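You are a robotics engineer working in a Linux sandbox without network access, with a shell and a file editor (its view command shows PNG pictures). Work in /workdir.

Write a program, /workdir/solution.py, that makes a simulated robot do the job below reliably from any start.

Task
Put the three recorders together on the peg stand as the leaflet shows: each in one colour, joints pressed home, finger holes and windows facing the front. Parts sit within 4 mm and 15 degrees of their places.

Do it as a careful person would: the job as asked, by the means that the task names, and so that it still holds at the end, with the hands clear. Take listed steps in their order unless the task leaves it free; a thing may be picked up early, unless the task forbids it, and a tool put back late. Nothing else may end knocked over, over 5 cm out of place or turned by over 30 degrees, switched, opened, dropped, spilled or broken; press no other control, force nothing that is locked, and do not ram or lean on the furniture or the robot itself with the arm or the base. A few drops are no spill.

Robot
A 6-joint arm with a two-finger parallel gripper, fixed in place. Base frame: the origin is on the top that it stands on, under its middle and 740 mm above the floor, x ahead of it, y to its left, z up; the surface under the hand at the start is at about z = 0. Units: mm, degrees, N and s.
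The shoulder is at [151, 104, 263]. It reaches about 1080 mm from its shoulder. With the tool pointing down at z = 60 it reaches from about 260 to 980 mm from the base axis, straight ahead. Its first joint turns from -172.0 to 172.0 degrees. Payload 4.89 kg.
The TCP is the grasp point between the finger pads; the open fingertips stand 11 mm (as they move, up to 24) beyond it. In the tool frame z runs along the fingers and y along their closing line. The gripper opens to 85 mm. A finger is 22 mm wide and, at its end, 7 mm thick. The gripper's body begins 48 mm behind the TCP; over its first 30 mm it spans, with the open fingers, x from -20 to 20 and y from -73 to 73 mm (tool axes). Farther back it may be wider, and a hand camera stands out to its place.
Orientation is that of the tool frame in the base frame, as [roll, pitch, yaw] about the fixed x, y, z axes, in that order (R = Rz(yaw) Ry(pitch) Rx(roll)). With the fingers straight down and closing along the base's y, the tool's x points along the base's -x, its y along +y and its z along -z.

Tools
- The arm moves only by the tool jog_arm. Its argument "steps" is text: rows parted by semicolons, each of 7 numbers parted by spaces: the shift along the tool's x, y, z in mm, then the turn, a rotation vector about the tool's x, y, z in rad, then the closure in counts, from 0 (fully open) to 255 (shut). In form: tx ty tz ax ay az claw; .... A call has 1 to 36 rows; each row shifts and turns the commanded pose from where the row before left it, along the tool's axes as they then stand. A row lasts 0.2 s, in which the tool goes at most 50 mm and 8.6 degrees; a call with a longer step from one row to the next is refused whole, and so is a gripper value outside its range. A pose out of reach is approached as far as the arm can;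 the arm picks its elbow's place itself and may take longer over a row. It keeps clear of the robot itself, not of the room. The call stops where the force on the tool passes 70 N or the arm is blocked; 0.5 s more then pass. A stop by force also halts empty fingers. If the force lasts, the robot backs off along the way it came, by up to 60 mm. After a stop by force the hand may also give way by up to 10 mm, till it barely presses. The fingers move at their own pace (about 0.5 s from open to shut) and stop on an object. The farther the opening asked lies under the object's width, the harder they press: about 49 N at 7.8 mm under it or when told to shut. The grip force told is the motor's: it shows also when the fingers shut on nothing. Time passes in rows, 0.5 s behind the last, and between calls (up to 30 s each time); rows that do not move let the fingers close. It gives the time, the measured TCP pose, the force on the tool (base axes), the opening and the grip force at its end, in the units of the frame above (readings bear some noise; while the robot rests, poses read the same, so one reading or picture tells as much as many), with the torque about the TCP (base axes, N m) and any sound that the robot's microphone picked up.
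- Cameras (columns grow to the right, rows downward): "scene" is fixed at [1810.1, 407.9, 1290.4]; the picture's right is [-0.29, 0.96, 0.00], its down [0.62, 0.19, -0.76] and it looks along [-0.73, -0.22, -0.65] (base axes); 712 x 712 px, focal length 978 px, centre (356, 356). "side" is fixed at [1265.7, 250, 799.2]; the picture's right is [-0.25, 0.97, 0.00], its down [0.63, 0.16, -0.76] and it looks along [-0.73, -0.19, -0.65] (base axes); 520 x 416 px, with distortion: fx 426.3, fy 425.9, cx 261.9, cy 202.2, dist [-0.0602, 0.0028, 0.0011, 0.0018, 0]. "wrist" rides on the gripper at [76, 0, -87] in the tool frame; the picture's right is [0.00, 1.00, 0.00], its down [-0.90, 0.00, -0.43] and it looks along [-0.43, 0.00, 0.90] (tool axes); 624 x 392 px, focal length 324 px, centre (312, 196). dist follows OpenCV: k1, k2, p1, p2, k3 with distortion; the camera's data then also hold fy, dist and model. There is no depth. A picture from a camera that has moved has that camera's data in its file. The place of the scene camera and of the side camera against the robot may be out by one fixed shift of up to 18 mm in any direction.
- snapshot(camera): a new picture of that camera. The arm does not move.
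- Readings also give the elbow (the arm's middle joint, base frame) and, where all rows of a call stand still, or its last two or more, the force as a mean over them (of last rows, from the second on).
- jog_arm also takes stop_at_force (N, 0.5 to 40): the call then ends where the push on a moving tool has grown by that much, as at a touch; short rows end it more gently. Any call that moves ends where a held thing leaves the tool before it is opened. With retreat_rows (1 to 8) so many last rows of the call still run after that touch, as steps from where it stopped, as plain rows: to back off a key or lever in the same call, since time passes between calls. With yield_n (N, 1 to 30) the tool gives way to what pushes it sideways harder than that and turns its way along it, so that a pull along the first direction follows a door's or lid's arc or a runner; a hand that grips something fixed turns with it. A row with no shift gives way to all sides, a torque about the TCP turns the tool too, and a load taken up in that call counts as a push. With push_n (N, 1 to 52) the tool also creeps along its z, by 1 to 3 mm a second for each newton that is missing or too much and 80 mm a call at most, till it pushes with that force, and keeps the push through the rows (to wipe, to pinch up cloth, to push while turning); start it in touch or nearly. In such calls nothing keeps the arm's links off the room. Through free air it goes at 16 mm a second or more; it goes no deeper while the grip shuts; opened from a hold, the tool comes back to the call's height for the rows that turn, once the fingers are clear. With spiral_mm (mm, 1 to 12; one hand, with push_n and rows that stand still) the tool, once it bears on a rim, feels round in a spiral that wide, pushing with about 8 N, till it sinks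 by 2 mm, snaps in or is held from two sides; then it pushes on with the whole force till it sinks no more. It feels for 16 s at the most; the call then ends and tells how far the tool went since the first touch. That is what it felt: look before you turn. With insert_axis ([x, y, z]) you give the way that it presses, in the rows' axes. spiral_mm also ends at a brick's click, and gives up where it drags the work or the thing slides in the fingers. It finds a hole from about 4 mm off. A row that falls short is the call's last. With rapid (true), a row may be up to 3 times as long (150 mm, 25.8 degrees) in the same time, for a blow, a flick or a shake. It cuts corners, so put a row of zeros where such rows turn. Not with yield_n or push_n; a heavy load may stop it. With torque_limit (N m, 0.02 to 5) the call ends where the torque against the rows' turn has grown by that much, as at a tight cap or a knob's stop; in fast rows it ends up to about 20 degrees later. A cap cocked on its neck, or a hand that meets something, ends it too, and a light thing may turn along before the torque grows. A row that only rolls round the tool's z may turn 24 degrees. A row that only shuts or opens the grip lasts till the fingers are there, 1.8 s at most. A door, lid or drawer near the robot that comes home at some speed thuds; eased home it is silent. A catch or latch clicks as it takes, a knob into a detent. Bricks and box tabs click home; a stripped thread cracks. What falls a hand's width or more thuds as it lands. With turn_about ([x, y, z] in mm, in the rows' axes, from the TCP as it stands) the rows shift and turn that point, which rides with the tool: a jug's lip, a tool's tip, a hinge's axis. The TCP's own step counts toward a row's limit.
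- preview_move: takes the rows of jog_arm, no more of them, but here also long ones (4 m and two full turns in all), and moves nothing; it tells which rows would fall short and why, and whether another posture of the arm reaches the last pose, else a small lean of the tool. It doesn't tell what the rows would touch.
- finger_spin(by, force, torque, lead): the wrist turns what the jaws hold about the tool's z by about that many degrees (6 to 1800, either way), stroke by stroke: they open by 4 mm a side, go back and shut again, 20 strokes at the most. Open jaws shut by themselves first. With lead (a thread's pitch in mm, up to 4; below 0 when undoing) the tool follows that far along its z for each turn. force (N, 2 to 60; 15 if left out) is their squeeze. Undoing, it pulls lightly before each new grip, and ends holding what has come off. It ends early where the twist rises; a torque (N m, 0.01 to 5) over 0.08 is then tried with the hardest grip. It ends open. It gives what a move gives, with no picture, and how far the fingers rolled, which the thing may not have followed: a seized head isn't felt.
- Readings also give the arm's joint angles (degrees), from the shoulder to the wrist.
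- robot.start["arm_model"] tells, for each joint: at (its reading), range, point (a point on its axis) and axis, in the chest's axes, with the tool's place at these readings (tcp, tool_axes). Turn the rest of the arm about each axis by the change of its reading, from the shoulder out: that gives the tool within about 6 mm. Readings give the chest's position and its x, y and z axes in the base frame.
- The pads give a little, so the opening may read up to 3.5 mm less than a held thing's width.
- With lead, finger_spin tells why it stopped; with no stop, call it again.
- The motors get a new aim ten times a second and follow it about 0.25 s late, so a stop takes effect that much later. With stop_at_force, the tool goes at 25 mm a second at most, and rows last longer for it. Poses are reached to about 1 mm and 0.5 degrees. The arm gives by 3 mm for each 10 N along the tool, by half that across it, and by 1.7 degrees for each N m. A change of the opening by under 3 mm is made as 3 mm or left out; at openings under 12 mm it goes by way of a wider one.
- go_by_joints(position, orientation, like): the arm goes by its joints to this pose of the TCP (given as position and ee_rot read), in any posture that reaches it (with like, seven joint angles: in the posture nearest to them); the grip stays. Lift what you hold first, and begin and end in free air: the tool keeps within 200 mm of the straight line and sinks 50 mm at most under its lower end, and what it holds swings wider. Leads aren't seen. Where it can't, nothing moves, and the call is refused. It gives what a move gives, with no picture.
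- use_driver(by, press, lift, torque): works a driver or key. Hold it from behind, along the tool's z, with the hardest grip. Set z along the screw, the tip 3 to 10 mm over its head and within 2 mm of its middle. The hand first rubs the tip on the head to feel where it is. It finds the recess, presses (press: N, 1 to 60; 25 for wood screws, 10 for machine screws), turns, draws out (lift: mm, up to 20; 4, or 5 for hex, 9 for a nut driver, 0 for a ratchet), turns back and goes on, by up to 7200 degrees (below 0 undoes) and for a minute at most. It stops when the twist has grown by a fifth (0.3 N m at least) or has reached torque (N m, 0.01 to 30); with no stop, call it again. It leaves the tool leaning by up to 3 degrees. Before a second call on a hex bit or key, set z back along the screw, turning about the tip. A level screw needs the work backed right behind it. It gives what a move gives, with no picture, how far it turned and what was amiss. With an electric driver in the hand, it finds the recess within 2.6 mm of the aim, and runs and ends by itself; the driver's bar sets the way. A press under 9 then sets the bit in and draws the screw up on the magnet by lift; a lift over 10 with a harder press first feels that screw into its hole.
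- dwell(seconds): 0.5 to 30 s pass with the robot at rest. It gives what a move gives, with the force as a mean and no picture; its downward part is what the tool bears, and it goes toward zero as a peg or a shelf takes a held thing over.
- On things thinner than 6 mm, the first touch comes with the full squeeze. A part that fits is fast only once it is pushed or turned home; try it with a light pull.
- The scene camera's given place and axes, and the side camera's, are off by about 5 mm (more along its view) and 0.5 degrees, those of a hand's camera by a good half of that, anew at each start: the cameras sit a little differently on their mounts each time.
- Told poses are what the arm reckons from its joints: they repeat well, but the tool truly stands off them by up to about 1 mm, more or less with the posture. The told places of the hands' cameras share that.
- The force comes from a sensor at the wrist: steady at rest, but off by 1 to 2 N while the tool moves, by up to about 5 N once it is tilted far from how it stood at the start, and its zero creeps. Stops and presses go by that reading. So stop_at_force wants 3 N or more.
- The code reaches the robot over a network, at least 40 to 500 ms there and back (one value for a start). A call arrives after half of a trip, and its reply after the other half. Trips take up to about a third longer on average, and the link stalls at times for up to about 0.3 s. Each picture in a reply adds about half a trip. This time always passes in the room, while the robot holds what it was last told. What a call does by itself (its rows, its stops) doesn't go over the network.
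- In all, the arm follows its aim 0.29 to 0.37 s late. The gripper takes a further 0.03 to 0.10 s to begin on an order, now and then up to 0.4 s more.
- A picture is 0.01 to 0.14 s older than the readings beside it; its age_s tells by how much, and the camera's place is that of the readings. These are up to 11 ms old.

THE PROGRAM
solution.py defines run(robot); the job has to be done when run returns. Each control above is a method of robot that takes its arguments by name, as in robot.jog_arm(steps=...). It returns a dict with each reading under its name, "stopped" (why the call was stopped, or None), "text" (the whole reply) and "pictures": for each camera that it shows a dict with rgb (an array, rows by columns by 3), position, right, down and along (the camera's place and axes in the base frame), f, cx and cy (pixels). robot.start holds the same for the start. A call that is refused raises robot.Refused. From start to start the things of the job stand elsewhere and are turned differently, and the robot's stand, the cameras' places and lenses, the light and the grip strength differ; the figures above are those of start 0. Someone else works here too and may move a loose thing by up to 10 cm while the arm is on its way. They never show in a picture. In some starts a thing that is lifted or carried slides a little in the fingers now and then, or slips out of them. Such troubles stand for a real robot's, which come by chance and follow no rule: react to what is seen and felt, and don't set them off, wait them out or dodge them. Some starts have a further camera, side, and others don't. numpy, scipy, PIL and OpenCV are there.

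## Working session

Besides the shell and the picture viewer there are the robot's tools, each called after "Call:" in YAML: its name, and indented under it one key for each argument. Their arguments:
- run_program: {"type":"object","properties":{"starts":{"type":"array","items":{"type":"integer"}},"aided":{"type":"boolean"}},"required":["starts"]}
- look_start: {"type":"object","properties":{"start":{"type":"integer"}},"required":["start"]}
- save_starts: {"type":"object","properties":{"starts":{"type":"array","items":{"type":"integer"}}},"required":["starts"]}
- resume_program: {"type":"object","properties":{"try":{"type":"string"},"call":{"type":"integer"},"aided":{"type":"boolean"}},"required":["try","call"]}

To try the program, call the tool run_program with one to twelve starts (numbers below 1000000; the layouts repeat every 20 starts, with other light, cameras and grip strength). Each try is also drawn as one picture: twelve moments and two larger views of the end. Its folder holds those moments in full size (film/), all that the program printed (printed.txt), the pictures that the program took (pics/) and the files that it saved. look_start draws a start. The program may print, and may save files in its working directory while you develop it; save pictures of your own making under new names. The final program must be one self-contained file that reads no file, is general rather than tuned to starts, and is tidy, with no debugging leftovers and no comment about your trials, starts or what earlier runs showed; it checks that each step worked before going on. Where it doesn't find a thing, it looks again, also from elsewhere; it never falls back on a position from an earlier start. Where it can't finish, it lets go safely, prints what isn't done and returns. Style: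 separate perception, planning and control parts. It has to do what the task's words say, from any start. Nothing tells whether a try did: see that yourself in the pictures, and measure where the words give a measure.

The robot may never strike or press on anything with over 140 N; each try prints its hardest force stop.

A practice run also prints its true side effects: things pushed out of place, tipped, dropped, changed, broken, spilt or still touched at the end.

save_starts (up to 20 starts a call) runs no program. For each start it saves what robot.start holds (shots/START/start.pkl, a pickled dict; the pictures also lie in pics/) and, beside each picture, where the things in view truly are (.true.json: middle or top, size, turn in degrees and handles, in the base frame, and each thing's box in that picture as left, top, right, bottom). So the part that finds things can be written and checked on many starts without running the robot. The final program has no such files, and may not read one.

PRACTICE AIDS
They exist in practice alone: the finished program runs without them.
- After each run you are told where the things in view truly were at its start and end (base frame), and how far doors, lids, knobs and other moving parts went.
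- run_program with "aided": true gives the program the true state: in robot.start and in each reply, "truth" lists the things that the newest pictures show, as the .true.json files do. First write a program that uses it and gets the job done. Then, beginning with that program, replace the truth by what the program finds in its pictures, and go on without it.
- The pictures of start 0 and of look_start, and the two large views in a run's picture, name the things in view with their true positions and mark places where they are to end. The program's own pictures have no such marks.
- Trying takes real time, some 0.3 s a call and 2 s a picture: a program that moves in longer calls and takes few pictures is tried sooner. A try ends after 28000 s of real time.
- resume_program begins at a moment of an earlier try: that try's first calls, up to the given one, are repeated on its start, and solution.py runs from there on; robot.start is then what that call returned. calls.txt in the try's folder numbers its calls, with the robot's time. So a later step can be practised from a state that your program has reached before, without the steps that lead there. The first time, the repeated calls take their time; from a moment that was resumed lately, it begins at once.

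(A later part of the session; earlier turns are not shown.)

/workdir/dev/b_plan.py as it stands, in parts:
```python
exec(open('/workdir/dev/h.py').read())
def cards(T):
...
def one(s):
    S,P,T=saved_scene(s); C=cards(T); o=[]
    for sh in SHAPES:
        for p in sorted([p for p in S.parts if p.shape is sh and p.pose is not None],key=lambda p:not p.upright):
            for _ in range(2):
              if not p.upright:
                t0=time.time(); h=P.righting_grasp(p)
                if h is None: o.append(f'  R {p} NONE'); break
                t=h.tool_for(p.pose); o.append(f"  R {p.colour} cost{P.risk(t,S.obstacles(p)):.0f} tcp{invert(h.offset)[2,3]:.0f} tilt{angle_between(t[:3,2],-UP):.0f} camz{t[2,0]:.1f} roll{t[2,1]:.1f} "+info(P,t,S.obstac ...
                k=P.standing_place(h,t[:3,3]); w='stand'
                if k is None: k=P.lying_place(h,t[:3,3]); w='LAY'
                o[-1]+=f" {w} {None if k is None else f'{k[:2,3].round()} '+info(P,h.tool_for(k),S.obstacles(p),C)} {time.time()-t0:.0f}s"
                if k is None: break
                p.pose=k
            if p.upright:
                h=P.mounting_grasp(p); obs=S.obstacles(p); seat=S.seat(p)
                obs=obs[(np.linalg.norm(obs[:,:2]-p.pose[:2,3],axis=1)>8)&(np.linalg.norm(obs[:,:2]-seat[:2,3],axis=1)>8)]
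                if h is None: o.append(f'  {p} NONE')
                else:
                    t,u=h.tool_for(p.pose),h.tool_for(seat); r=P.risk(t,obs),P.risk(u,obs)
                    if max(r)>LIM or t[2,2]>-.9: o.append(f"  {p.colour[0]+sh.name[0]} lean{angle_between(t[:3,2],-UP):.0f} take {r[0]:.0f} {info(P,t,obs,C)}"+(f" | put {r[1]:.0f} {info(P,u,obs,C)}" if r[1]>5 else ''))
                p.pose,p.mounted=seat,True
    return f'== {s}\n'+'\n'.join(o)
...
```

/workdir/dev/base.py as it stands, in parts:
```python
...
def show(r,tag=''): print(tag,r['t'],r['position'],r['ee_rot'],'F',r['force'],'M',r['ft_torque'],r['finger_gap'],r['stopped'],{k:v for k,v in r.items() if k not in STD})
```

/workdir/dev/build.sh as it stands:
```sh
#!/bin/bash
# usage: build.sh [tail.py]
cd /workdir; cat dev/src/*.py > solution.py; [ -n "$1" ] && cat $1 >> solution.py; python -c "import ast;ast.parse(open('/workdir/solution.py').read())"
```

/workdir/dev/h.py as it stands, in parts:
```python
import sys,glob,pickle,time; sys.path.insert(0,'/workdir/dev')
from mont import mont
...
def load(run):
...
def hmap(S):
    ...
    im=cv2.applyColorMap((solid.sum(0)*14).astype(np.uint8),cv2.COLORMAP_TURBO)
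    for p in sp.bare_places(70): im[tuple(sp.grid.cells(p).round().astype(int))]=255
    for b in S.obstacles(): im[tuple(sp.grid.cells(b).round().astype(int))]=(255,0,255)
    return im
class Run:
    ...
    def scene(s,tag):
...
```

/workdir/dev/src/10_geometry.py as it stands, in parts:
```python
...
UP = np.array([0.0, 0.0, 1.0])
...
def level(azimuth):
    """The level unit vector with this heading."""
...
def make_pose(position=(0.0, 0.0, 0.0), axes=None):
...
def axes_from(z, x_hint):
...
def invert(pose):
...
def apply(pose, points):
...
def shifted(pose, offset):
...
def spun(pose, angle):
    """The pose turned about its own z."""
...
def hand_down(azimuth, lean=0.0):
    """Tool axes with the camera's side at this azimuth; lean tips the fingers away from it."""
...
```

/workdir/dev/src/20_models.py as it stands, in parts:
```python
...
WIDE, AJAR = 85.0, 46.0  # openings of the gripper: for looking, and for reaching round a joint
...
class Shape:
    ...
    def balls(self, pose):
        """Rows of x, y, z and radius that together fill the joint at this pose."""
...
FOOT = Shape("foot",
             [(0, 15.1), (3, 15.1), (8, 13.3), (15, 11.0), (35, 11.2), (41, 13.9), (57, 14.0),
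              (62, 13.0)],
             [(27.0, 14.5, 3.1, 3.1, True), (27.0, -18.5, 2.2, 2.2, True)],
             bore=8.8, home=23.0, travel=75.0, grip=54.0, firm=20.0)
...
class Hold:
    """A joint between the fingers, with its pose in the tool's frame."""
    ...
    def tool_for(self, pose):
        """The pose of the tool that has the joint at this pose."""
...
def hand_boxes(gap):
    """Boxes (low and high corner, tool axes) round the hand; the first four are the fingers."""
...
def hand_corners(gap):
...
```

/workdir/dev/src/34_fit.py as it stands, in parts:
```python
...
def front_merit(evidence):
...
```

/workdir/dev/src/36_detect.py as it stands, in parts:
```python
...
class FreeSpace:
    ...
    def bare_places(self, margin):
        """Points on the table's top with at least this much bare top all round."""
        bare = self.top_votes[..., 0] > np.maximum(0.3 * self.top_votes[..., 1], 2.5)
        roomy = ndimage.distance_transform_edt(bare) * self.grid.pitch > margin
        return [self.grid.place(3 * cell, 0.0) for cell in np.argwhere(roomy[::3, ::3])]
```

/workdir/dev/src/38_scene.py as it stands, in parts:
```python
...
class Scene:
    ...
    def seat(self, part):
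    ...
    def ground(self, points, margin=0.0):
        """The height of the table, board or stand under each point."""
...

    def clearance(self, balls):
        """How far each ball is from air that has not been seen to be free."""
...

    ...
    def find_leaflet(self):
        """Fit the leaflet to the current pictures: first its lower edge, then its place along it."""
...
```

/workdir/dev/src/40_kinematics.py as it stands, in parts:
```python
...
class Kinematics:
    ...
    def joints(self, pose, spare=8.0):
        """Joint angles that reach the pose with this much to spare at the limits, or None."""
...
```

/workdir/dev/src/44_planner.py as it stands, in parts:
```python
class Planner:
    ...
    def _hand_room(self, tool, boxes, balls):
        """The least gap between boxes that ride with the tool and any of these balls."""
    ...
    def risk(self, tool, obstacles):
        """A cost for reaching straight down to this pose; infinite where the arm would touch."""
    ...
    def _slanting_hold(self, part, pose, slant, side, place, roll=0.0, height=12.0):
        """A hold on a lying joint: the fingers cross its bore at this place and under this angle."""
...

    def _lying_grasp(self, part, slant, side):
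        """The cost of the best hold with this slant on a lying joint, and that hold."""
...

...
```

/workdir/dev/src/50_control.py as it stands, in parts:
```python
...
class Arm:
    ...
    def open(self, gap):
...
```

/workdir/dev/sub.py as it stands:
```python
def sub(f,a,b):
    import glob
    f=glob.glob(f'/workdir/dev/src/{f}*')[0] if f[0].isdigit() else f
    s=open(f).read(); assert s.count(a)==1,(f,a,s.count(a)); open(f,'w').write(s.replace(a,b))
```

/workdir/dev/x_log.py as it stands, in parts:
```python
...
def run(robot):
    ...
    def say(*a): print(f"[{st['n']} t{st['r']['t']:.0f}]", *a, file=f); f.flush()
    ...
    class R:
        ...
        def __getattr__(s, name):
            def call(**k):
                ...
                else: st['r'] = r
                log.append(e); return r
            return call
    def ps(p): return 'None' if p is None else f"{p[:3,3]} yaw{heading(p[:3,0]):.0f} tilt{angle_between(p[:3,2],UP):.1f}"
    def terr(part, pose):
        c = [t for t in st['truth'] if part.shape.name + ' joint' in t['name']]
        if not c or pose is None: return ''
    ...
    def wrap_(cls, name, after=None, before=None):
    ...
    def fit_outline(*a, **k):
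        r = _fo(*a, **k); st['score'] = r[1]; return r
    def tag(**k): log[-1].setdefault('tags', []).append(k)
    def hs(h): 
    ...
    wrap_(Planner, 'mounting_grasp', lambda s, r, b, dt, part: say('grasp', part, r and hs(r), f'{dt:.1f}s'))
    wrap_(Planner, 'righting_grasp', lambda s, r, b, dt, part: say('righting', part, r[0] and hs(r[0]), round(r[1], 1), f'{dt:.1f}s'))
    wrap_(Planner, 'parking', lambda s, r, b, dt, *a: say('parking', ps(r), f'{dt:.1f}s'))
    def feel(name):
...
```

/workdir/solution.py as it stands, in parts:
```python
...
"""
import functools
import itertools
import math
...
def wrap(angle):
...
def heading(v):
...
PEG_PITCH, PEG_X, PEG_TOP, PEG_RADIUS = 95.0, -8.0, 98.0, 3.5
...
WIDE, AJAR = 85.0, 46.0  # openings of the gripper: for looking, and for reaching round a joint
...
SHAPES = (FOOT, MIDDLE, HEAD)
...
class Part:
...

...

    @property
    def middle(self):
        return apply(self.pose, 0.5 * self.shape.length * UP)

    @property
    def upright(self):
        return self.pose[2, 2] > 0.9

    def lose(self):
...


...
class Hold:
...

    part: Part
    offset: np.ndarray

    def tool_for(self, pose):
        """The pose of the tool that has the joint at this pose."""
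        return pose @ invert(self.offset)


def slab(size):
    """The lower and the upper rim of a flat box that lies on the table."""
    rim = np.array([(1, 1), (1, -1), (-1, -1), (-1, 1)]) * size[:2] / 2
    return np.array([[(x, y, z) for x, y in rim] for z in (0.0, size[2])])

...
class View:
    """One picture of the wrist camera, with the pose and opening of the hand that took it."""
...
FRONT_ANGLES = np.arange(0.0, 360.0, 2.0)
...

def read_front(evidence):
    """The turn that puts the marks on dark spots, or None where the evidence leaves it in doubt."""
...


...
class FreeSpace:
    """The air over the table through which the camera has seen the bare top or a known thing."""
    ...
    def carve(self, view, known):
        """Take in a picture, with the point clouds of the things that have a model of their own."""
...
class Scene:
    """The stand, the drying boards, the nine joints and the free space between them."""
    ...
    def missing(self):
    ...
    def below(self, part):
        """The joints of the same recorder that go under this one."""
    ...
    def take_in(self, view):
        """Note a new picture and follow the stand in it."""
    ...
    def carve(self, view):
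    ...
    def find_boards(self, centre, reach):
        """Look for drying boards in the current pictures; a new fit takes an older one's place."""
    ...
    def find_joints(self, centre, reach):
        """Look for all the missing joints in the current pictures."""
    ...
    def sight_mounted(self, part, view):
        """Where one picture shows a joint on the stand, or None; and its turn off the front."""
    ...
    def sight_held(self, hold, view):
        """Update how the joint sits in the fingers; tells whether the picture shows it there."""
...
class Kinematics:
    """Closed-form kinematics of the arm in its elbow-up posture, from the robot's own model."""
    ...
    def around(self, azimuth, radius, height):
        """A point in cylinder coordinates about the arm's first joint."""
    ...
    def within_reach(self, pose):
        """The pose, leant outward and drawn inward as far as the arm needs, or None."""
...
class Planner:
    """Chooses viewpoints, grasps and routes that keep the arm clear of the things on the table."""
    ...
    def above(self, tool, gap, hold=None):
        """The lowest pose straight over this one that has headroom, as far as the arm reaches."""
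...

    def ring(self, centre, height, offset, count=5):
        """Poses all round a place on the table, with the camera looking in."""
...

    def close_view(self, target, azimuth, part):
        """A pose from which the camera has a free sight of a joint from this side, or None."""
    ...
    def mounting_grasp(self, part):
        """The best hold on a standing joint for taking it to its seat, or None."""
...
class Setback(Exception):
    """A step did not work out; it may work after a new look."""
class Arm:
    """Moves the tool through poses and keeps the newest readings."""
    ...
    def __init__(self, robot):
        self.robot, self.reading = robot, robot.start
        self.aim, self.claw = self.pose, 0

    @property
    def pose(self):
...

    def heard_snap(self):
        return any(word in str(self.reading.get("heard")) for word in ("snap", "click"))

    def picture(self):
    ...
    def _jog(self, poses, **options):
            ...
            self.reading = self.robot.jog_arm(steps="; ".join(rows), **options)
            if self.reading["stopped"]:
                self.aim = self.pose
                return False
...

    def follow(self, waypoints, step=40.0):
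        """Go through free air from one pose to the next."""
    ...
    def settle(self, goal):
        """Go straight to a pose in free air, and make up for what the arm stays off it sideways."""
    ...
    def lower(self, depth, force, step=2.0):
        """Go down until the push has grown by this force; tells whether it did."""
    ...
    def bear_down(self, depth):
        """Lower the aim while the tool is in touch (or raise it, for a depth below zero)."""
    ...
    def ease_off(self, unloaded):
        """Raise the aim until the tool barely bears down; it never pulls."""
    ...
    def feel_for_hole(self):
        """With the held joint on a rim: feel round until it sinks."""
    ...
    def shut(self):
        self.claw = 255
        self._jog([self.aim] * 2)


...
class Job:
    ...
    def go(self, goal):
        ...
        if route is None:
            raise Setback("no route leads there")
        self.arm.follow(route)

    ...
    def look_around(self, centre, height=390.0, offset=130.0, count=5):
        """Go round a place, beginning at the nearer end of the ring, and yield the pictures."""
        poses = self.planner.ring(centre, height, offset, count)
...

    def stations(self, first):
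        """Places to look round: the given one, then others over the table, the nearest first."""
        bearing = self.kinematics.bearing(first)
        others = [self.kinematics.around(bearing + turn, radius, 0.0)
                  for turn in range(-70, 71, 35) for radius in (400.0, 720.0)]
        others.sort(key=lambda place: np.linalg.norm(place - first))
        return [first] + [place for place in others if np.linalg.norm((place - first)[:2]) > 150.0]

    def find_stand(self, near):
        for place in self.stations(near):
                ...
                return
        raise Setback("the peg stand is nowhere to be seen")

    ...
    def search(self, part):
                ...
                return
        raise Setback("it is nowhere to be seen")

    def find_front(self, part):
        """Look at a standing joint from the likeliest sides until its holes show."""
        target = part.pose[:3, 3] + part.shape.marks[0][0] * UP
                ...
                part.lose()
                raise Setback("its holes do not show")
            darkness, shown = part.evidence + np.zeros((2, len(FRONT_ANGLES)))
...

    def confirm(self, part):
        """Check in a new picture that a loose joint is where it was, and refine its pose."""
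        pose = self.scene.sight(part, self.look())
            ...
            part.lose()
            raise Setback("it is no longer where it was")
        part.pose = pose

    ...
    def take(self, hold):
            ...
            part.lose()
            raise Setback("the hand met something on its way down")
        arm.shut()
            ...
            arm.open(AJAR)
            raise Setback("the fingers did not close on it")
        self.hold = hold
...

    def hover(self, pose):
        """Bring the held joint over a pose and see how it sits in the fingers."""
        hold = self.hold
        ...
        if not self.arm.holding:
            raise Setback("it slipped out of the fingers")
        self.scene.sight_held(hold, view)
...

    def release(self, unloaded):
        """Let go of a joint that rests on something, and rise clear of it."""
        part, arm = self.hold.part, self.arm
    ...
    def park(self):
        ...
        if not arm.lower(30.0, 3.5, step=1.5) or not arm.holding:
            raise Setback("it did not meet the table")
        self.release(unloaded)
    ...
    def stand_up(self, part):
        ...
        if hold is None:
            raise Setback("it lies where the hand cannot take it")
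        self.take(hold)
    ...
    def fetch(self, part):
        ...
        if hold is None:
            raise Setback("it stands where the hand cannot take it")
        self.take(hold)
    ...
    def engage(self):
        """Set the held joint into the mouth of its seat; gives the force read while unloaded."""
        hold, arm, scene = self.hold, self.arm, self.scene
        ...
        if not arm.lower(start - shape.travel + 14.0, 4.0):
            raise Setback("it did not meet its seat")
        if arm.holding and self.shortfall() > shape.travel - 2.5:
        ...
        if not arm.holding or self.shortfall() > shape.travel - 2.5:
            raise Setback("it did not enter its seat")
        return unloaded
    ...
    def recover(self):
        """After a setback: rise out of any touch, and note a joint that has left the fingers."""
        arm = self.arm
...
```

```bash
cd /workdir && cat > dev/e.py <<'E'
import sys; sys.path.insert(0,'/workdir/dev')
from sub import sub
sub('38','''    def clearance(self, balls):''','''    def last_obstacles(self, part):
        """The obstacles as they will be once all joints but this one are mounted."""
        return np.vstack([self.obstacles(*self.parts)] + [
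            other.shape.balls(self.seat(other)) for other in self.parts if other is not part])

    def clearance(self, balls):''')
s=open('/workdir/dev/src/44_planner.py').read()
a=s.index('    def _lying_grasp')
s=s[:a]+'''    def _lying_grasp(self, part, obstacles, slant, side):
        """The cost of the best hold with this slant on a lying joint, and that hold."""
        length, own = part.shape.length, part.shape.balls(part.pose)
        best, least = None, math.inf
        for roll, height, place in itertools.product(
                (0, 8, -8, 16, -16), (12.0, 15.5, 19.0), np.arange(10.0, 0.75 * length, 4.0)):
            cost = (0.2 * abs(roll) + 0.25 * abs(slant - 45) + 0.2 * (height - 12.0) ** 2
                    + (side < 0) * 2.0 + 0.15 * abs(place - 0.45 * length))
            if cost >= least:
                continue
            hold = self._slanting_hold(part, part.pose, slant, side, place, roll, height)
            tool = hold.tool_for(part.pose)
            if (self._hand_room(tool, hand_boxes(AJAR), own) > 4.0
                    and self.kinematics.joints(shifted(tool, 120.0 * UP)) is not None):
                cost += self.risk(tool, obstacles)
                if cost < least:
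                    best, least = hold, cost
        return least, best

    def _lying_grasps(self, part, obstacles):
        return sorted((self._lying_grasp(part, obstacles, slant, side)
                       for slant in (35, 45, 55, 70, 90, 105, 120) for side in (1, -1)),
                      key=lambda grasp: grasp[0])

    def gets_harder(self, part):
        """Whether the growing recorders will be in the way of taking this lying joint."""
        now, later = (self._lying_grasps(part, obstacles)[0][0] for obstacles in
                      (self.scene.obstacles(part), self.scene.last_obstacles(part)))
        return now + 10.0 < later

    def righting_grasp(self, part):
        """A hold on a lying joint for standing it up, else for laying it elsewhere; or None."""
        grasps = self._lying_grasps(part, self.scene.obstacles(part))
        for cost, hold in grasps:
            if cost < grasps[0][0] + 20.0 and self.standing_place(hold, part.middle) is not None:
                return hold
        return grasps[0][1]

    # ---- Places to leave a joint ----

    def _place(self, hold, then, rest, near):
        """A resting pose on the bare table that suits this hold and the next one, or None."""
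        if apply(hold.tool_for(rest), hand_corners(AJAR))[:, 2].min() < 2.5:
            return None
        obstacles = self.scene.obstacles(hold.part)
        later = np.vstack([obstacles, self.scene.last_obstacles(hold.part)])
        wanted = 70.0 if rest[2, 2] > 0.9 else 50.0 + 0.5 * hold.part.shape.length
        places = []
        for place, room in self.scene.space.bare_places(0.65 * wanted):
            room = min(room, cdist(place[None, :2], obstacles[:, :2]).min() - 25.0)
            if room > 0.65 * wanted and self.scene.ground(place, 0.6 * wanted) == 0.0:
                radius = np.linalg.norm((place - self.kinematics.shoulder)[:2])
                places.append((0.02 * np.linalg.norm((place - near)[:2]) + 0.4 * max(0, wanted - room)
                               + 0.05 * max(0, abs(radius - 570) - 130), place))
        best, least = None, 40.0
        for detour, place in sorted(places, key=lambda item: item[0]):
            for turn in range(0, 360, 20) if detour + 1.0 < least else ():
                pose, cost = spun(make_pose(place), turn) @ rest, detour
                for tool, things in ((hold.tool_for(pose), obstacles), (then.tool_for(pose), later)):
                    usable = cost < least and self.kinematics.joints(shifted(tool, 150.0 * UP)) is not None
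                    cost += self.risk(tool, things) if usable else math.inf
                if cost < least:
                    best, least = pose, cost
        return best

    def standing_place(self, hold, near):
        from_above = Hold(hold.part, invert(make_pose(hold.part.shape.grip * UP, hand_down(0.0))))
        return self._place(hold, from_above, np.eye(4), near)

    def lying_place(self, hold, near):
        """Where to lay the held joint so that a slanting hold can then stand it up, or None."""
        shape, fingers = hold.part.shape, hold.offset[2, :3]
        axes = axes_from(level(0.0), UP) @ axes_from(UP, 0.01 * level(0.0) - fingers).T
        rest = make_pose([-0.5 * shape.length, 0.0, shape.radius + 2.0], axes)
        slanting = self._slanting_hold(hold.part, rest, 45, 1, 0.5 * shape.length, height=15.0)
        return self._place(hold, slanting, rest, near)


'''
open('/workdir/dev/src/44_planner.py','w').write(s)
sub('36','''        """Points on the table's top with at least this much bare top all round."""''','''        """Points with at least this much bare top all round, and how much each of them has."""''')
sub('36','''        roomy = ndimage.distance_transform_edt(bare) * self.grid.pitch > margin
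        return [self.grid.place(3 * cell, 0.0) for cell in np.argwhere(roomy[::3, ::3])]''','''        room = ndimage.distance_transform_edt(bare)[::3, ::3] * self.grid.pitch
        return [(self.grid.place(3 * cell, 0.0), room[tuple(cell)])
                for cell in np.argwhere(room > margin)]''')
sub('/workdir/dev/h.py','for p in sp.bare_places(70)','for p,_ in sp.bare_places(70)')
sub('/workdir/dev/b_plan.py','''for p in sorted([p for p in S.parts if p.shape is sh and p.pose is not None],key=lambda p:not p.upright):''','''for p in [p for p in S.parts if sh is not FOOT and p.pose is not None and not p.upright and P.gets_harder(p) and not o.append('  EARLY '+sh.name)]+sorted([p for p in S.parts if p.shape is sh and p.pose is not None],key=lambda p:not p.upright):''')
sub('/workdir/dev/b_plan.py','            if p.upright:\n','            if p.upright and p.shape is sh and not p.mounted:\n')
E
python dev/e.py; export OMP_NUM_THREADS=1 OPENBLAS_NUM_THREADS=1; time python dev/b_plan.py 1 2 3 4 5 7 8 9 10 11 12 14
```

```text
== 1
  R ivory cost3 tcp18 tilt32 camz-0.5 roll0.0 room12 link91 un130/24 card227/104 LAY [ 642. -315.] room93 link29 un36/32 card343/191 3s
  R ivory cost0 tcp66 tilt35 camz0.6 roll-0.0 room119 link39 un27/33 card353/182 stand [653.  42.] room21 link72 un69/25 card299/114 10s
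== 2
  R ivory cost5 tcp105 tilt32 camz0.5 roll-0.0 room10 link97 un99/9 card279/258 stand [ 713. -172.] room77 link37 un52/76 card395/213 5s
  R blue cost11 tcp70 tilt46 camz0.7 roll0.0 room51 link130 un14/-29 card260/287 stand [683.  38.] room45 link64 un61/18 card331/161 2s
== 3
  if lean12 take 17 room6 link33 un154/70 card224/224
  EARLY middle
  R ivory cost1 tcp26 tilt35 camz-0.6 roll0.0 room14 link27 un99/11 card118/80 stand [713. -49.] room98 link34 un23/30 card367/234 2s
== 4
  rf lean36 take 4 room11 link107 un69/8 card86/155
  R ivory cost2 tcp26 tilt4 camz-0.1 roll0.0 room17 link98 un178/-7 card196/122 LAY [ 578. -214.] room88 link79 un176/73 card245/197 5s
  R ivory cost0 tcp70 tilt45 camz0.7 roll0.0 room139 link140 un67/15 card325/349 stand [ 627. -173.] room81 link74 un59/23 card277/152 1s
== 5
  R ivory cost11 tcp30 tilt20 camz-0.3 roll0.0 room10 link41 un49/-38 card282/82 stand [723.  -6.] room103 link89 un51/17 card332/187 2s
== 7
  EARLY middle
  R ivory cost0 tcp97 tilt38 camz0.6 roll-0.0 room15 link43 un186/51 card206/114 stand [ 737. -132.] room121 link67 un51/47 card359/189 6s
== 8
  R red cost5 tcp88 tilt18 camz0.3 roll-0.1 room10 link129 un94/47 card331/263 stand [ 415. -322.] room49 link147 un44/7 card435/354 3s
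== 9
  R red cost0 tcp106 tilt46 camz0.7 roll0.1 room16 link85 un92/18 card323/163 stand [646. -64.] room56 link58 un76/59 card333/220 4s
  R ivory cost3 tcp58 tilt0 camz-0.0 roll0.0 room41 link62 un71/-19 card317/130 stand [616.  26.] room19 link23 un47/-30 card282/235 4s
== 10
  R ivory cost1 tcp66 tilt45 camz0.7 roll-0.0 room21 link81 un87/7 card263/210 stand [ 693. -156.] room134 link46 un87/76 card360/217 2s
  R blue cost14 tcp53 tilt22 camz-0.2 roll0.3 room48 link81 un22/-88 card30/30 LAY [ 704. -339.] room182 link31 un79/76 card358/217 3s
  R blue cost0 tcp70 tilt45 camz0.7 roll-0.0 room116 link59 un95/59 card343/237 stand [ 693. -276.] room157 link184 un53/33 card382/261 1s
== 11
  R ivory cost0 tcp22 tilt17 camz-0.3 roll0.0 room16 link60 un153/64 card264/184 stand [563. 309.] room56 link37 un49/45 card358/189 3s
== 12
  R red cost0 tcp70 tilt45 camz0.7 roll0.0 room45 link37 un185/78 card255/138 stand [ 629. -205.] room49 link83 un133/85 card336/222 1s
== 14
  R blue cost4 tcp34 tilt20 camz-0.3 roll0.0 room11 link25 un56/7 card161/75 stand [606. -44.] room42 link58 un95/78 card288/241 6s
real	2m12.932s
user	3m51.950s
sys	0m0.361s
```

```bash
cd /workdir && cat > dev/src/60_job.py <<'E'
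# ======================================================================================
# The job
# ======================================================================================

ATTEMPTS = 7
TURN_LIMIT = 8.0    # a recorder with a joint whose front is off by more is turned right
HEIGHT_LIMIT = 2.5  # a joint that stands higher over its seat is pressed again


class Job:
    def __init__(self, robot):
        self.arm = Arm(robot)
        self.scene = Scene()
        self.kinematics = Kinematics(robot.start)
        self.planner = Planner(self.kinematics, self.scene)
        self.troubles = (Setback, robot.Refused)
        self.hold = None

    # ---- Going and looking ----

    def go(self, goal):
        route = self.planner.route(self.arm.aim, goal, self.arm.gap, self.hold)
        if route is None:
            raise Setback("no route leads there")
        self.arm.follow(route)

    def reaches(self, viewpoint):
        """Try to go to a viewpoint; tells whether the camera got there."""
        if viewpoint is None:
            return False
        try:
            self.go(viewpoint)
        except self.troubles:
            return False
        return True

    def look(self):
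        view = View(self.arm.picture(), self.scene.mount, self.arm.pose, self.arm.gap)
        self.scene.take_in(view)
        return view

    def look_around(self, centre, height, offset, count=5):
        """Go round a place, beginning at the nearer end of the ring, and yield the pictures."""
        poses = self.planner.ring(centre, height, offset, count)
        ways = [abs(self.kinematics.joints(pose) - self.arm.joints).max() for pose in poses]
        for pose in poses if ways[:1] < ways[-1:] else reversed(poses):
            if self.reaches(self.planner.above(pose, self.arm.gap, self.hold)):
                yield self.look()

    def find_stand(self, near):
        for place in self.planner.stations(near):
            if any(view.dots >= 2 for view in self.look_around(place, 440.0, 0.0, 4)):
                return
        raise Setback("the peg stand is nowhere to be seen")

    def examine(self, centres, height=390.0):
        """Look at places from all sides, for boards, joints and free space."""
        self.arm.open(WIDE)
        views = [view for centre in centres for view in self.look_around(centre, height, height / 3)]
        for centre in centres:
            self.scene.find_boards(centre, 300.0)
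        self.scene.find_joints(centres)
        for view in views:
            self.scene.carve(view)

    def survey(self):
        scene = self.scene
        self.find_stand(self.arm.pose[:3, 3])
        views = list(self.look_around(scene.stand.pose[:3, 3], 400.0, 100.0))
        if sum(view.dots >= 2 for view in views) < 2:
            raise Setback("the peg stand does not show well")
        centre = scene.stand.pose[:3, 3]
        scene.space = FreeSpace(centre, views)
        scene.find_boards(centre, 620.0)
        scene.find_leaflet()
        examined = [centre]
        for spare in self.planner.stations(centre)[:7]:
            if scene.missing():
                boards = [pose[:3, 3] for pose in scene.boards
                          if cdist([pose[:3, 3]], examined).min() > 100.0]
                places = sorted(boards, key=self.kinematics.bearing) or [spare]
                self.examine(places)
                examined += places
        for view in views:
            scene.carve(view)

    def search(self, part):
        """Find a joint anew: from close by where it was last seen, then farther and farther off."""
        scene = self.scene
        part.lose()
        scene.views = []
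        first = (scene.stand.pose[:3, 3] if part.last_seen is None else part.last_seen) * [1, 1, 0]
        for place, height in [(first, 240.0)] + [(p, 390.0) for p in self.planner.stations(first)[:6]]:
            self.examine([place], height)
            if part.pose is not None:
                return
        raise Setback("it is nowhere to be seen")

    def find_front(self, part):
        """Look at a standing joint from the likeliest sides until its holes show."""
        target = part.pose[:3, 3] + part.shape.marks[0][0] * UP
        untried = np.ones(len(FRONT_ANGLES), bool)
        while not part.front_known:
            if not untried.any():
                part.lose()
                raise Setback("its holes do not show")
            azimuth = FRONT_ANGLES[untried][np.argmax(front_promise(part.evidence)[untried])]
            untried &= np.abs(wrap(FRONT_ANGLES - azimuth)) > 25.0
            if self.reaches(self.planner.close_view(target, azimuth, part)):
                self.confirm(part)

    def confirm(self, part):
        """Check in a new picture that a loose joint is where it was, and refine its pose."""
        sight = self.scene.sight if part.upright else self.scene.sight_lying
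        pose = sight(part, self.look())
        if pose is None:
            part.lose()
            raise Setback("it is no longer where it was")
        part.pose = pose

    # ---- Taking and leaving ----

    def grip(self, hold):
        """From straight above: reach down round the joint and shut the fingers on it."""
        part, arm = hold.part, self.arm
        tool = hold.tool_for(part.pose)
        arm.settle(shifted(tool, hold.rise * UP))
        if arm.lower(hold.rise, 6.0, step=5.0):
            self.planner.blocked.append(tool)
            raise Setback("the hand met something on its way down")
        arm.shut()
        self.scene.views = []
        if not 16.0 < arm.gap < 2 * part.shape.radius + 3.0:
            raise Setback("the fingers did not close on it")
        self.hold = Hold(part, invert(arm.pose) @ part.pose)

    def take(self, hold):
        part, arm = hold.part, self.arm
        self.go(self.planner.above(hold.tool_for(part.pose), WIDE))
        arm.open(AJAR)
        self.confirm(part)
        arm.follow([shifted(hold.tool_for(part.pose), hold.rise * UP)], step=25.0)
        self.confirm(part)
        unloaded = arm.weigh()
        try:
            self.grip(hold)
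        finally:
            part.lose()
        arm.follow([shifted(arm.aim, 8.0 * UP)], step=4.0)
        if unloaded - arm.weigh() > 3.0:
            arm.follow([shifted(arm.aim, -8.0 * UP)], step=4.0)
            self.hold = None
            raise Setback("something else comes up with it")
        arm.follow([shifted(arm.aim, 37.0 * UP)], step=12.0)

    def hover(self, pose):
        """Bring the held joint over a pose and see how it sits in the fingers."""
        self.go(self.planner.above(self.hold.tool_for(pose), self.arm.gap, self.hold))
        view = self.look()
        if not self.arm.holding:
            raise Setback("it slipped out of the fingers")
        self.scene.sight_held(self.hold, view)
        return view

    def release(self, unloaded):
        """Let go of a joint that rests on something, and rise clear of it."""
        hold, arm = self.hold, self.arm
        arm.ease_off(unloaded)
        hold.part.pose = arm.pose @ hold.offset
        self.hold, self.scene.views = None, []
        arm.open(AJAR)
        arm.follow([shifted(arm.aim, hold.rise * UP)], step=15.0)

    def put_down(self):
        """Leave the held joint on a bare part of the table, standing if the hold allows it."""
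        hold, arm = self.hold, self.arm
        pose = self.planner.standing_place(hold, hold.part.last_seen)
        if pose is None:
            pose = self.planner.lying_place(hold, hold.part.last_seen)
        if pose is None:
            raise Setback("there is no room to put it down")
        self.hover(pose)
        arm.settle(shifted(hold.tool_for(pose), 25.0 * UP))
        unloaded = arm.push
        if not arm.lower(40.0, 3.5, step=1.5) or not arm.holding:
            raise Setback("it did not meet the table")
        self.release(unloaded)
        hold.part.pose = pose

    def stand_up(self, part):
        """See to it that the joint is found and stands upright."""
        if self.hold is not None:
            self.put_down()
        for _ in range(3):
            if part.pose is None or not part.upright:
                self.search(part)
            if part.upright:
                return
            hold = self.planner.righting_grasp(part)
            if hold is None:
                raise Setback("it lies where the hand cannot take it")
            self.take(hold)
            self.put_down()
        raise Setback("it does not stay upright")

    def fetch(self, part):
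        self.stand_up(part)
        self.find_front(part)
        hold = self.planner.mounting_grasp(part)
        if hold is None:
            raise Setback("it stands where the hand cannot take it")
        self.take(hold)
        self.hold.fits_seat = True

    # ---- Fitting ----

    def shortfall(self):
        """How far the held joint still is above its place, unless it has slid in the fingers."""
        return (self.arm.pose @ self.hold.offset)[2, 3] - self.hold.part.shape.home

    def enters(self, unloaded):
        """With the held joint in touch: whether it is in its seat's mouth or a push gets it in."""
        entered = max(self.hold.part.shape.travel - 3.0, self.shortfall() - 4.5)
        for _ in range(8):
            if self.shortfall() < entered or self.arm.push - unloaded > 20.0:
                break
            self.arm.bear_down(2.5)
        return self.arm.holding and self.shortfall() < entered

    def engage(self):
        """Set the held joint into the mouth of its seat; gives the force read while unloaded."""
        hold, arm, scene = self.hold, self.arm, self.scene
        shape = hold.part.shape
        if not self.hover(scene.seat(hold.part)).dots:
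            self.find_stand(scene.stand.pose[:3, 3])
        if np.linalg.norm((hold.tool_for(scene.seat(hold.part)) - arm.pose)[:2, 3]) > 8.0:
            self.hover(scene.seat(hold.part))
        start = max(shape.travel, PEG_TOP - shape.home) + 18.0
        arm.settle(shifted(hold.tool_for(scene.seat(hold.part)), start * UP))
        unloaded = arm.push
        if not arm.lower(start - shape.travel + 14.0, 4.0) or not arm.holding:
            raise Setback("it did not meet its seat")
        if not self.enters(unloaded):
            arm.ease_off(unloaded)
            arm.feel_for_hole()
            if not self.enters(unloaded):
                raise Setback("it did not enter its seat")
        return unloaded

    def press_home(self, unloaded):
        """Push the held joint down until it snaps in or will go no farther, and let go of it."""
        arm, part = self.arm, self.hold.part
        arm.lower(max(self.shortfall(), 1.0), 25.0, step=5.0)
        for _ in range(40):
            push = arm.push - unloaded
            if arm.snapped or push > (part.shape.firm if self.shortfall() < 2.0 else 58.0):
                break
            arm.bear_down(3.0)
        part.mounted, part.felt_home = True, arm.snapped
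        self.release(unloaded)
        part.pose = self.scene.seat(part)

    def inspect(self, part):
        """A mounted joint's height over its seat and its turn off the front, as far as they show."""
        target = self.scene.seat(part)[:3, 3] + part.shape.marks[0][0] * UP
        height = None
        for side in (0, 30, -30):
            front = heading(self.scene.stand.pose[:3, 0])
            if self.reaches(self.planner.close_view(target, front + side, part)):
                pose, turn = self.scene.sight_mounted(part, self.look())
                height = height if pose is None else pose[2, 3] - part.shape.home
                if turn is not None:
                    return height, turn
        return height, None

    def true_up(self, part):
        """Look at a newly mounted joint and those under it; press and turn what is not right."""
        for _ in range(3):
            heights, turns = zip(*[self.inspect(joint) for joint in self.scene.below(part) + [part]])
            if heights[-1] is None and not part.felt_home:
                part.lose()
                raise Setback("it does not show on the stand")
            height = 0.0 if part.felt_home else max(heights[-1], 0.0)
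            turns = [turn for turn in turns if turn is not None] or [0.0]
            twist = -(max(turns) + min(turns)) / 2 * (np.abs(turns).max() > TURN_LIMIT)
            if height < HEIGHT_LIMIT and abs(twist) < 3.0:
                return
            part.pose = shifted(self.scene.seat(part), height * UP)
            hold = self.planner.mounting_grasp(part)
            if hold is None:
                return
            self.go(self.planner.above(hold.tool_for(part.pose), self.arm.gap))
            self.arm.open(AJAR)
            unloaded = self.arm.push
            self.grip(hold)
            self.arm.follow([self.hold.tool_for(spun(part.pose, twist))])
            self.press_home(unloaded)

    def mount(self, part):
        if not part.mounted:
            if self.hold is None or self.hold.part is not part or not self.hold.fits_seat:
                self.fetch(part)
            self.press_home(self.engage())
        self.true_up(part)

    # ---- The whole ----

    def recover(self):
        """After a setback: rise out of any touch, and note a joint that has left the fingers."""
        arm = self.arm
        if self.hold is not None and not arm.holding:
            self.hold.part.last_seen = arm.pose[:3, 3]
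            self.hold = None
        with contextlib.suppress(*self.troubles):
            if self.hold is None:
                arm.open(max(AJAR, arm.gap))
            arm.follow([self.planner.above(arm.aim, arm.gap, self.hold)], step=15.0)

    def attempt(self, step, *parts):
        """Do a step, going back to it after setbacks; tells whether it was done."""
        for _ in range(ATTEMPTS):
            try:
                step(*parts)
                return True
            except self.troubles as trouble:
                print(*parts, trouble, sep=": ")
                self.recover()
        return False

    def assemble(self):
        scene = self.scene
        if not self.attempt(self.survey):
            return
        for shape in SHAPES:
            for part in scene.parts if shape is not FOOT else ():
                if part.pose is not None and not part.upright and self.planner.gets_harder(part):
                    self.attempt(self.stand_up, part)
            ready = [part for part in scene.parts if part.shape is shape
                     and all(lower.mounted for lower in scene.below(part))]
            for part in sorted(ready, key=lambda part: part.pose is None or not part.upright):
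                self.attempt(self.mount, part)

    def finish(self):
        """Leave whatever is still held, take the hand away and tell what is not done."""
        if self.hold is not None:
            self.attempt(lambda: self.hold is None or self.put_down())
        arm = self.arm
        self.reaches(self.kinematics.within_reach(shifted(arm.aim, (480.0 - arm.aim[2, 3]) * UP)))
        for part in self.scene.parts:
            if not part.mounted:
                print(f"Not done: the {part} is not on the stand.")


def run(robot):
    job = Job(robot)
    try:
        job.assemble()
    finally:
        job.finish()
E
cat > dev/e.py <<'E'
import sys; sys.path.insert(0,'/workdir/dev')
from sub import sub
sub('10','import functools\n','import contextlib\nimport functools\n')
sub('20','''    offset: np.ndarray

''','''    offset: np.ndarray
    fits_seat: bool = False  # it was chosen for taking the joint to the stand

    @property
    def rise(self):
        """How far the tool has to go up for the fingers to be clear of the joint."""
        if not self.part.upright:
            return 45.0
        return self.part.shape.length - invert(self.offset)[2, 3] + 35.0

''')
sub('34','''def read_front(evidence):''','''def front_promise(evidence):
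    """For each side: how well worth a look it is. Sides that showed no marks rank last."""
    _, shown = evidence + np.zeros((2, len(FRONT_ANGLES)))
    hope = np.maximum(front_merit(evidence), 0.0) - 0.25 * np.sqrt(np.abs(shown))
    return ndimage.gaussian_filter1d(hope, 5, mode="wrap")


def read_front(evidence):''')
sub('44','''    def ring(self''','''    def stations(self, first):
        """Places to look round: the given one, then others over the table, the nearest first."""
        bearing = self.kinematics.bearing(first)
        others = [self.kinematics.around(bearing + turn, radius, 0.0)
                  for turn in range(-70, 71, 35) for radius in (400.0, 720.0)]
        others.sort(key=lambda place: np.linalg.norm(place - first))
        return [first] + [place for place in others if np.linalg.norm((place - first)[:2]) > 150.0]

    def ring(self''')
sub('50','''        self.aim, self.claw = self.pose, 0
''','''        self.aim, self.claw = self.pose, 0
        self.snapped = False  # a snap has been heard since the fingers last shut
''')
sub('50','''    @property
    def gap(self):''','''    @property
    def joints(self):
        return np.array(self.reading["joint angles"])[Kinematics.MOVING]

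    @property
    def gap(self):''')
sub('50','''    def heard_snap(self):
        return any(word in str(self.reading.get("heard")) for word in ("snap", "click"))
''','''    def weigh(self):
        """The push, read at rest."""
        self.reading = self.robot.dwell(seconds=0.5)
        return self.push
''')
sub('50','''            if self.reading["stopped"]:
''','''            self.snapped |= "snap" in str(self.reading.get("heard"))
            if self.reading["stopped"]:
''')
sub('50','''        self.claw = 255
''','''        self.claw, self.snapped = 255, False
''')
f='/workdir/dev/x_log.py'
sub(f,"""say('righting', part, r[0] and hs(r[0]), round(r[1], 1), f'{dt:.1f}s'))""","""say('righting', part, r and hs(r), f'{dt:.1f}s'))
    wrap_(Planner, 'gets_harder', lambda s, r, b, dt, part: say('harder', part, r, f'{dt:.1f}s'))
    wrap_(Scene, 'find_leaflet', lambda s, r, b, dt: say('leaflet', ps(s.leaflet)))
    wrap_(Scene, 'sight_lying', lambda s, r, b, dt, part, view: (tag(kind='lying', part=s.parts.index(part), guess=b, pose=r, parts=[p.pose for p in s.parts]), say('lying', part, ps(r), f"s{st['score']:.2f}", terr(part, r))), lambda s, part, view: part.pose.copy())""")
sub(f,"wrap_(Planner, 'parking',","wrap_(Planner, '_place',")
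sub(f,"""                log.append(e); return r""","""                if r.get('stopped') and not k.get('stop_at_force') or r.get('heard') not in (None, '', 'snap') or 'left' in str(r.get('stopped')): say('EVENT', r.get('stopped'), r.get('heard'), r['position'], r['finger_gap'])
                log.append(e); return r""")
sub(f,"""f"s{st['score']:.2f} dots{view.dots}\"""","""f"s{np.array(st['scores'][-3:]) * 10} dots{view.dots}\"""")
sub(f,"st['score'] = r[1]; return r","st['score'] = r[1]; st['scores'] = st.get('scores', [])[-3:] + [r[1]]; return r")
sub(f,"""        c = [t for t in st['truth'] if part.shape.name""","""        c = [t for t in st['truth'] or [] if part.shape.name""")
E
python dev/e.py && dev/build.sh dev/x_log.py && python -m pyflakes solution.py 2>&1 | head; python - <<'E'
import pickle
L=pickle.load(open('/workdir/runs/011_start4/log.pkl','rb'))
print([k for k in L[5]]); print(set(str(r.get('heard')) for r in L))
E
```

```text
python3.13: No module named pyflakes
['stopped', 'text', 't', 'position', 'ee_rot', 'force', 'mean force', 'ft_torque', 'finger_gap', 'gripper_force', 'joint angles', 'elbow', "joints allow a turn about the tool's z of", 'chest position', 'chest axes', 'truth', 'pictures', 'n', 'call', 'args']
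{'snap', 'None'}
```

Call:
run_program:
  starts: [23,24,30,29]
  aided: true

```text
start 23: the program ran to its end; ended at 1354 s after 573 calls; force stops 0; side effects: none; picture: runs/013_start23/film.png
truly, at the start (base frame, mm): recorder peg stand middle [563.0, 130.0, 49.0], turned 153.0 degrees; recorder foot joint middle [619.0, 310.0, 43.0], turned -147.0 degrees; recorder foot joint middle [336.0, -95.0, 43.0], turned 119.0 degrees; recorder foot joint middle [372.0, -35.0, 43.0], turned 24.0 degrees; recorder middle joint middle [364.0, -193.0, 96.0], turned 89.0 degrees; recorder head joint middle [435.0, -73.0, 76.0], turned 109.0 degrees; recorder middle joint middle [762.0, 370.0, 96.0], turned 88.0 degrees; recorder head joint middle [649.0, 225.0, 15.0], turned -120.0 degrees; recorder middle joint middle [400.0, -133.0, 96.0], turned 4.0 degrees; recorder head joint middle [661.0, 376.0, 76.0], turned 3.0 degrees; drying board middle [368.0, -114.0, 21.0], turned 59.0 degrees
truly, at the end (base frame, mm): recorder peg stand middle [564.0, 130.0, 49.0], turned 153.0 degrees; recorder foot joint middle [619.0, 310.0, 43.0], turned -147.0 degrees; recorder foot joint middle [560.0, 123.0, 54.0], turned 148.0 degrees; recorder foot joint middle [475.0, 166.0, 54.0], turned 145.0 degrees; recorder middle joint middle [364.0, -193.0, 96.0], turned 89.0 degrees; recorder head joint middle [435.0, -73.0, 76.0], turned 109.0 degrees; recorder middle joint middle [560.0, 123.0, 154.0], turned 156.0 degrees; recorder head joint middle [560.0, 123.0, 284.0], turned 151.0 degrees; recorder middle joint middle [475.0, 166.0, 154.0], turned 155.0 degrees; recorder head joint middle [475.0, 166.0, 284.0], turned 156.0 degrees; leaflet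 middle [395.0, 401.0, 133.0], turned 52.0 degrees
red foot joint: its holes do not show
red foot joint: its holes do not show
red foot joint: its holes do not show
red foot joint: its holes do not show
red foot joint: its holes do not show
red foot joint: its holes do not show
red foot joint: its holes do not show
ivory foot joint: its holes do not show
Not done: the red foot joint is not on the stand.
Not done: the red middle joint is not on the stand.
Not done: the red head joint is not on the stand.

start 24: the program ran to its end; ended at 957 s after 416 calls; force stops 0; side effects: none; picture: runs/013_start24/film.png
truly, at the start (base frame, mm): recorder peg stand middle [536.0, -413.0, 49.0], turned 8.0 degrees; recorder foot joint middle [393.0, -283.0, 43.0], turned 32.0 degrees; recorder foot joint middle [392.0, -696.0, 43.0], turned 149.0 degrees; recorder foot joint middle [393.0, -626.0, 43.0], turned 54.0 degrees; recorder middle joint middle [464.0, -768.0, 96.0], turned 119.0 degrees; recorder head joint middle [467.0, -628.0, 76.0], turned 139.0 degrees; recorder middle joint middle [449.0, -135.0, 96.0], turned 142.0 degrees; recorder head joint middle [465.0, -257.0, 26.0], turned 15.0 degrees; recorder middle joint middle [466.0, -698.0, 96.0], turned 34.0 degrees; recorder head joint middle [384.0, -213.0, 76.0], turned 57.0 degrees; drying board middle [421.0, -209.0, 21.0], turned 97.0 degrees; leaflet middle [200.0, -498.0, 133.0], turned 90.0 degrees; pin cap middle [445.0, 40.0, 7.0], turned 90.0 degrees; pin cap middle [480.0, 40.0, 7.0], turned 90.0 degrees; pin cap middle [410.0, 40.0, 7.0], turned 90.0 degrees; pin cap middle [515.0, 40.0, 7.0], turned 90.0 degrees
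truly, at the end (base frame, mm): recorder peg stand middle [536.0, -413.0, 49.0], turned 8.0 degrees; recorder foot joint middle [442.0, -418.0, 54.0], turned 7.0 degrees; recorder foot joint middle [536.0, -406.0, 54.0], turned 6.0 degrees; recorder foot joint middle [630.0, -393.0, 54.0], turned 9.0 degrees; recorder middle joint middle [442.0, -418.0, 154.0], turned 7.0 degrees; recorder head joint middle [442.0, -418.0, 284.0], turned 7.0 degrees; recorder middle joint middle [536.0, -406.0, 154.0], turned 7.0 degrees; recorder head joint middle [536.0, -406.0, 284.0], turned 2.0 degrees; recorder middle joint middle [630.0, -393.0, 154.0], turned 1.0 degrees; recorder head joint middle [630.0, -393.0, 284.0], turned 8.0 degrees

start 30: the program ran to its end; ended at 994 s after 457 calls; force stops 0; side effects: none; picture: runs/013_start30/film.png
truly, at the start (base frame, mm): recorder peg stand middle [423.0, -397.0, 49.0], turned 113.0 degrees; recorder foot joint middle [431.0, -161.0, 43.0], turned 28.0 degrees; recorder foot joint middle [431.0, -742.0, 43.0], turned 151.0 degrees; recorder foot joint middle [431.0, -672.0, 43.0], turned 56.0 degrees; recorder middle joint middle [506.0, -811.0, 96.0], turned 121.0 degrees; recorder head joint middle [505.0, -671.0, 76.0], turned 141.0 degrees; recorder middle joint middle [497.0, -17.0, 96.0], turned 138.0 degrees; recorder head joint middle [589.0, -156.0, 16.0], turned 178.0 degrees; recorder middle joint middle [505.0, -741.0, 96.0], turned 36.0 degrees; recorder head joint middle [296.0, -118.0, 16.0], turned -168.0 degrees; drying board middle [464.0, -89.0, 21.0], turned 93.0 degrees; pin cap middle [445.0, 40.0, 7.0], turned 90.0 degrees; pin cap middle [480.0, 40.0, 7.0],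 turned 90.0 degrees; pin cap middle [410.0, 40.0, 7.0], turned 90.0 degrees; pin cap middle [515.0, 40.0, 7.0], turned 90.0 degrees; pin cap middle [550.0, 40.0, 7.0], turned 90.0 degrees
truly, at the end (base frame, mm): recorder peg stand middle [423.0, -397.0, 49.0], turned 113.0 degrees; recorder foot joint middle [454.0, -488.0, 54.0], turned 111.0 degrees; recorder foot joint middle [416.0, -400.0, 54.0], turned 113.0 degrees; recorder foot joint middle [378.0, -313.0, 54.0], turned 115.0 degrees; recorder middle joint middle [454.0, -488.0, 154.0], turned 118.0 degrees; recorder head joint middle [454.0, -488.0, 284.0], turned 113.0 degrees; recorder middle joint middle [416.0, -400.0, 154.0], turned 115.0 degrees; recorder head joint middle [416.0, -400.0, 284.0], turned 114.0 degrees; recorder middle joint middle [378.0, -313.0, 154.0], turned 113.0 degrees; recorder head joint middle [378.0, -313.0, 284.0], turned 114.0 degrees

start 29: the program ran to its end; ended at 809 s after 338 calls; force stops 0; side effects: none; picture: runs/013_start29/film.png
truly, at the start (base frame, mm): recorder peg stand middle [435.0, 115.0, 49.0], turned 50.0 degrees; recorder foot joint middle [682.0, 199.0, 43.0], turned 4.0 degrees; recorder foot joint middle [455.0, -118.0, 43.0], turned 77.0 degrees; recorder foot joint middle [522.0, -98.0, 43.0], turned -18.0 degrees; recorder middle joint middle [409.0, -209.0, 96.0], turned 47.0 degrees; recorder head joint middle [564.0, -169.0, 25.0], turned 161.0 degrees; recorder middle joint middle [802.0, 304.0, 96.0], turned 114.0 degrees; recorder head joint middle [838.0, 115.0, 16.0], turned 145.0 degrees; recorder middle joint middle [476.0, -189.0, 96.0], turned -38.0 degrees; recorder head joint middle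 [708.0, 265.0, 76.0], turned 29.0 degrees; leaflet middle [300.0, 291.0, 133.0], turned 36.0 degrees; pin cap middle [742.0, 445.0, 7.0], turned 45.0 degrees; pin cap middle [767.0, 421.0, 7.0], turned 45.0 degrees; pin cap middle [792.0, 396.0, 7.0], turned 45.0 degrees; drying board middle [742.0, 252.0, 21.0], turned 69.0 degrees; pin cap middle [817.0, 371.0, 7.0], turned 45.0 degrees
truly, at the end (base frame, mm): recorder peg stand middle [435.0, 115.0, 49.0], turned 50.0 degrees; recorder foot joint middle [368.0, 48.0, 54.0], turned 49.0 degrees; recorder foot joint middle [429.0, 121.0, 54.0], turned 50.0 degrees; recorder foot joint middle [490.0, 194.0, 54.0], turned 54.0 degrees; recorder middle joint middle [368.0, 48.0, 154.0], turned 50.0 degrees; recorder head joint middle [368.0, 47.0, 284.0], turned 49.0 degrees; recorder middle joint middle [429.0, 121.0, 154.0], turned 51.0 degrees; recorder head joint middle [838.0, 115.0, 16.0], turned 145.0 degrees; recorder middle joint middle [490.0, 194.0, 154.0], turned 52.0 degrees; recorder head joint middle [490.0, 194.0, 284.0], turned 51.0 degrees
Not done: the ivory head joint is not on the stand.
```

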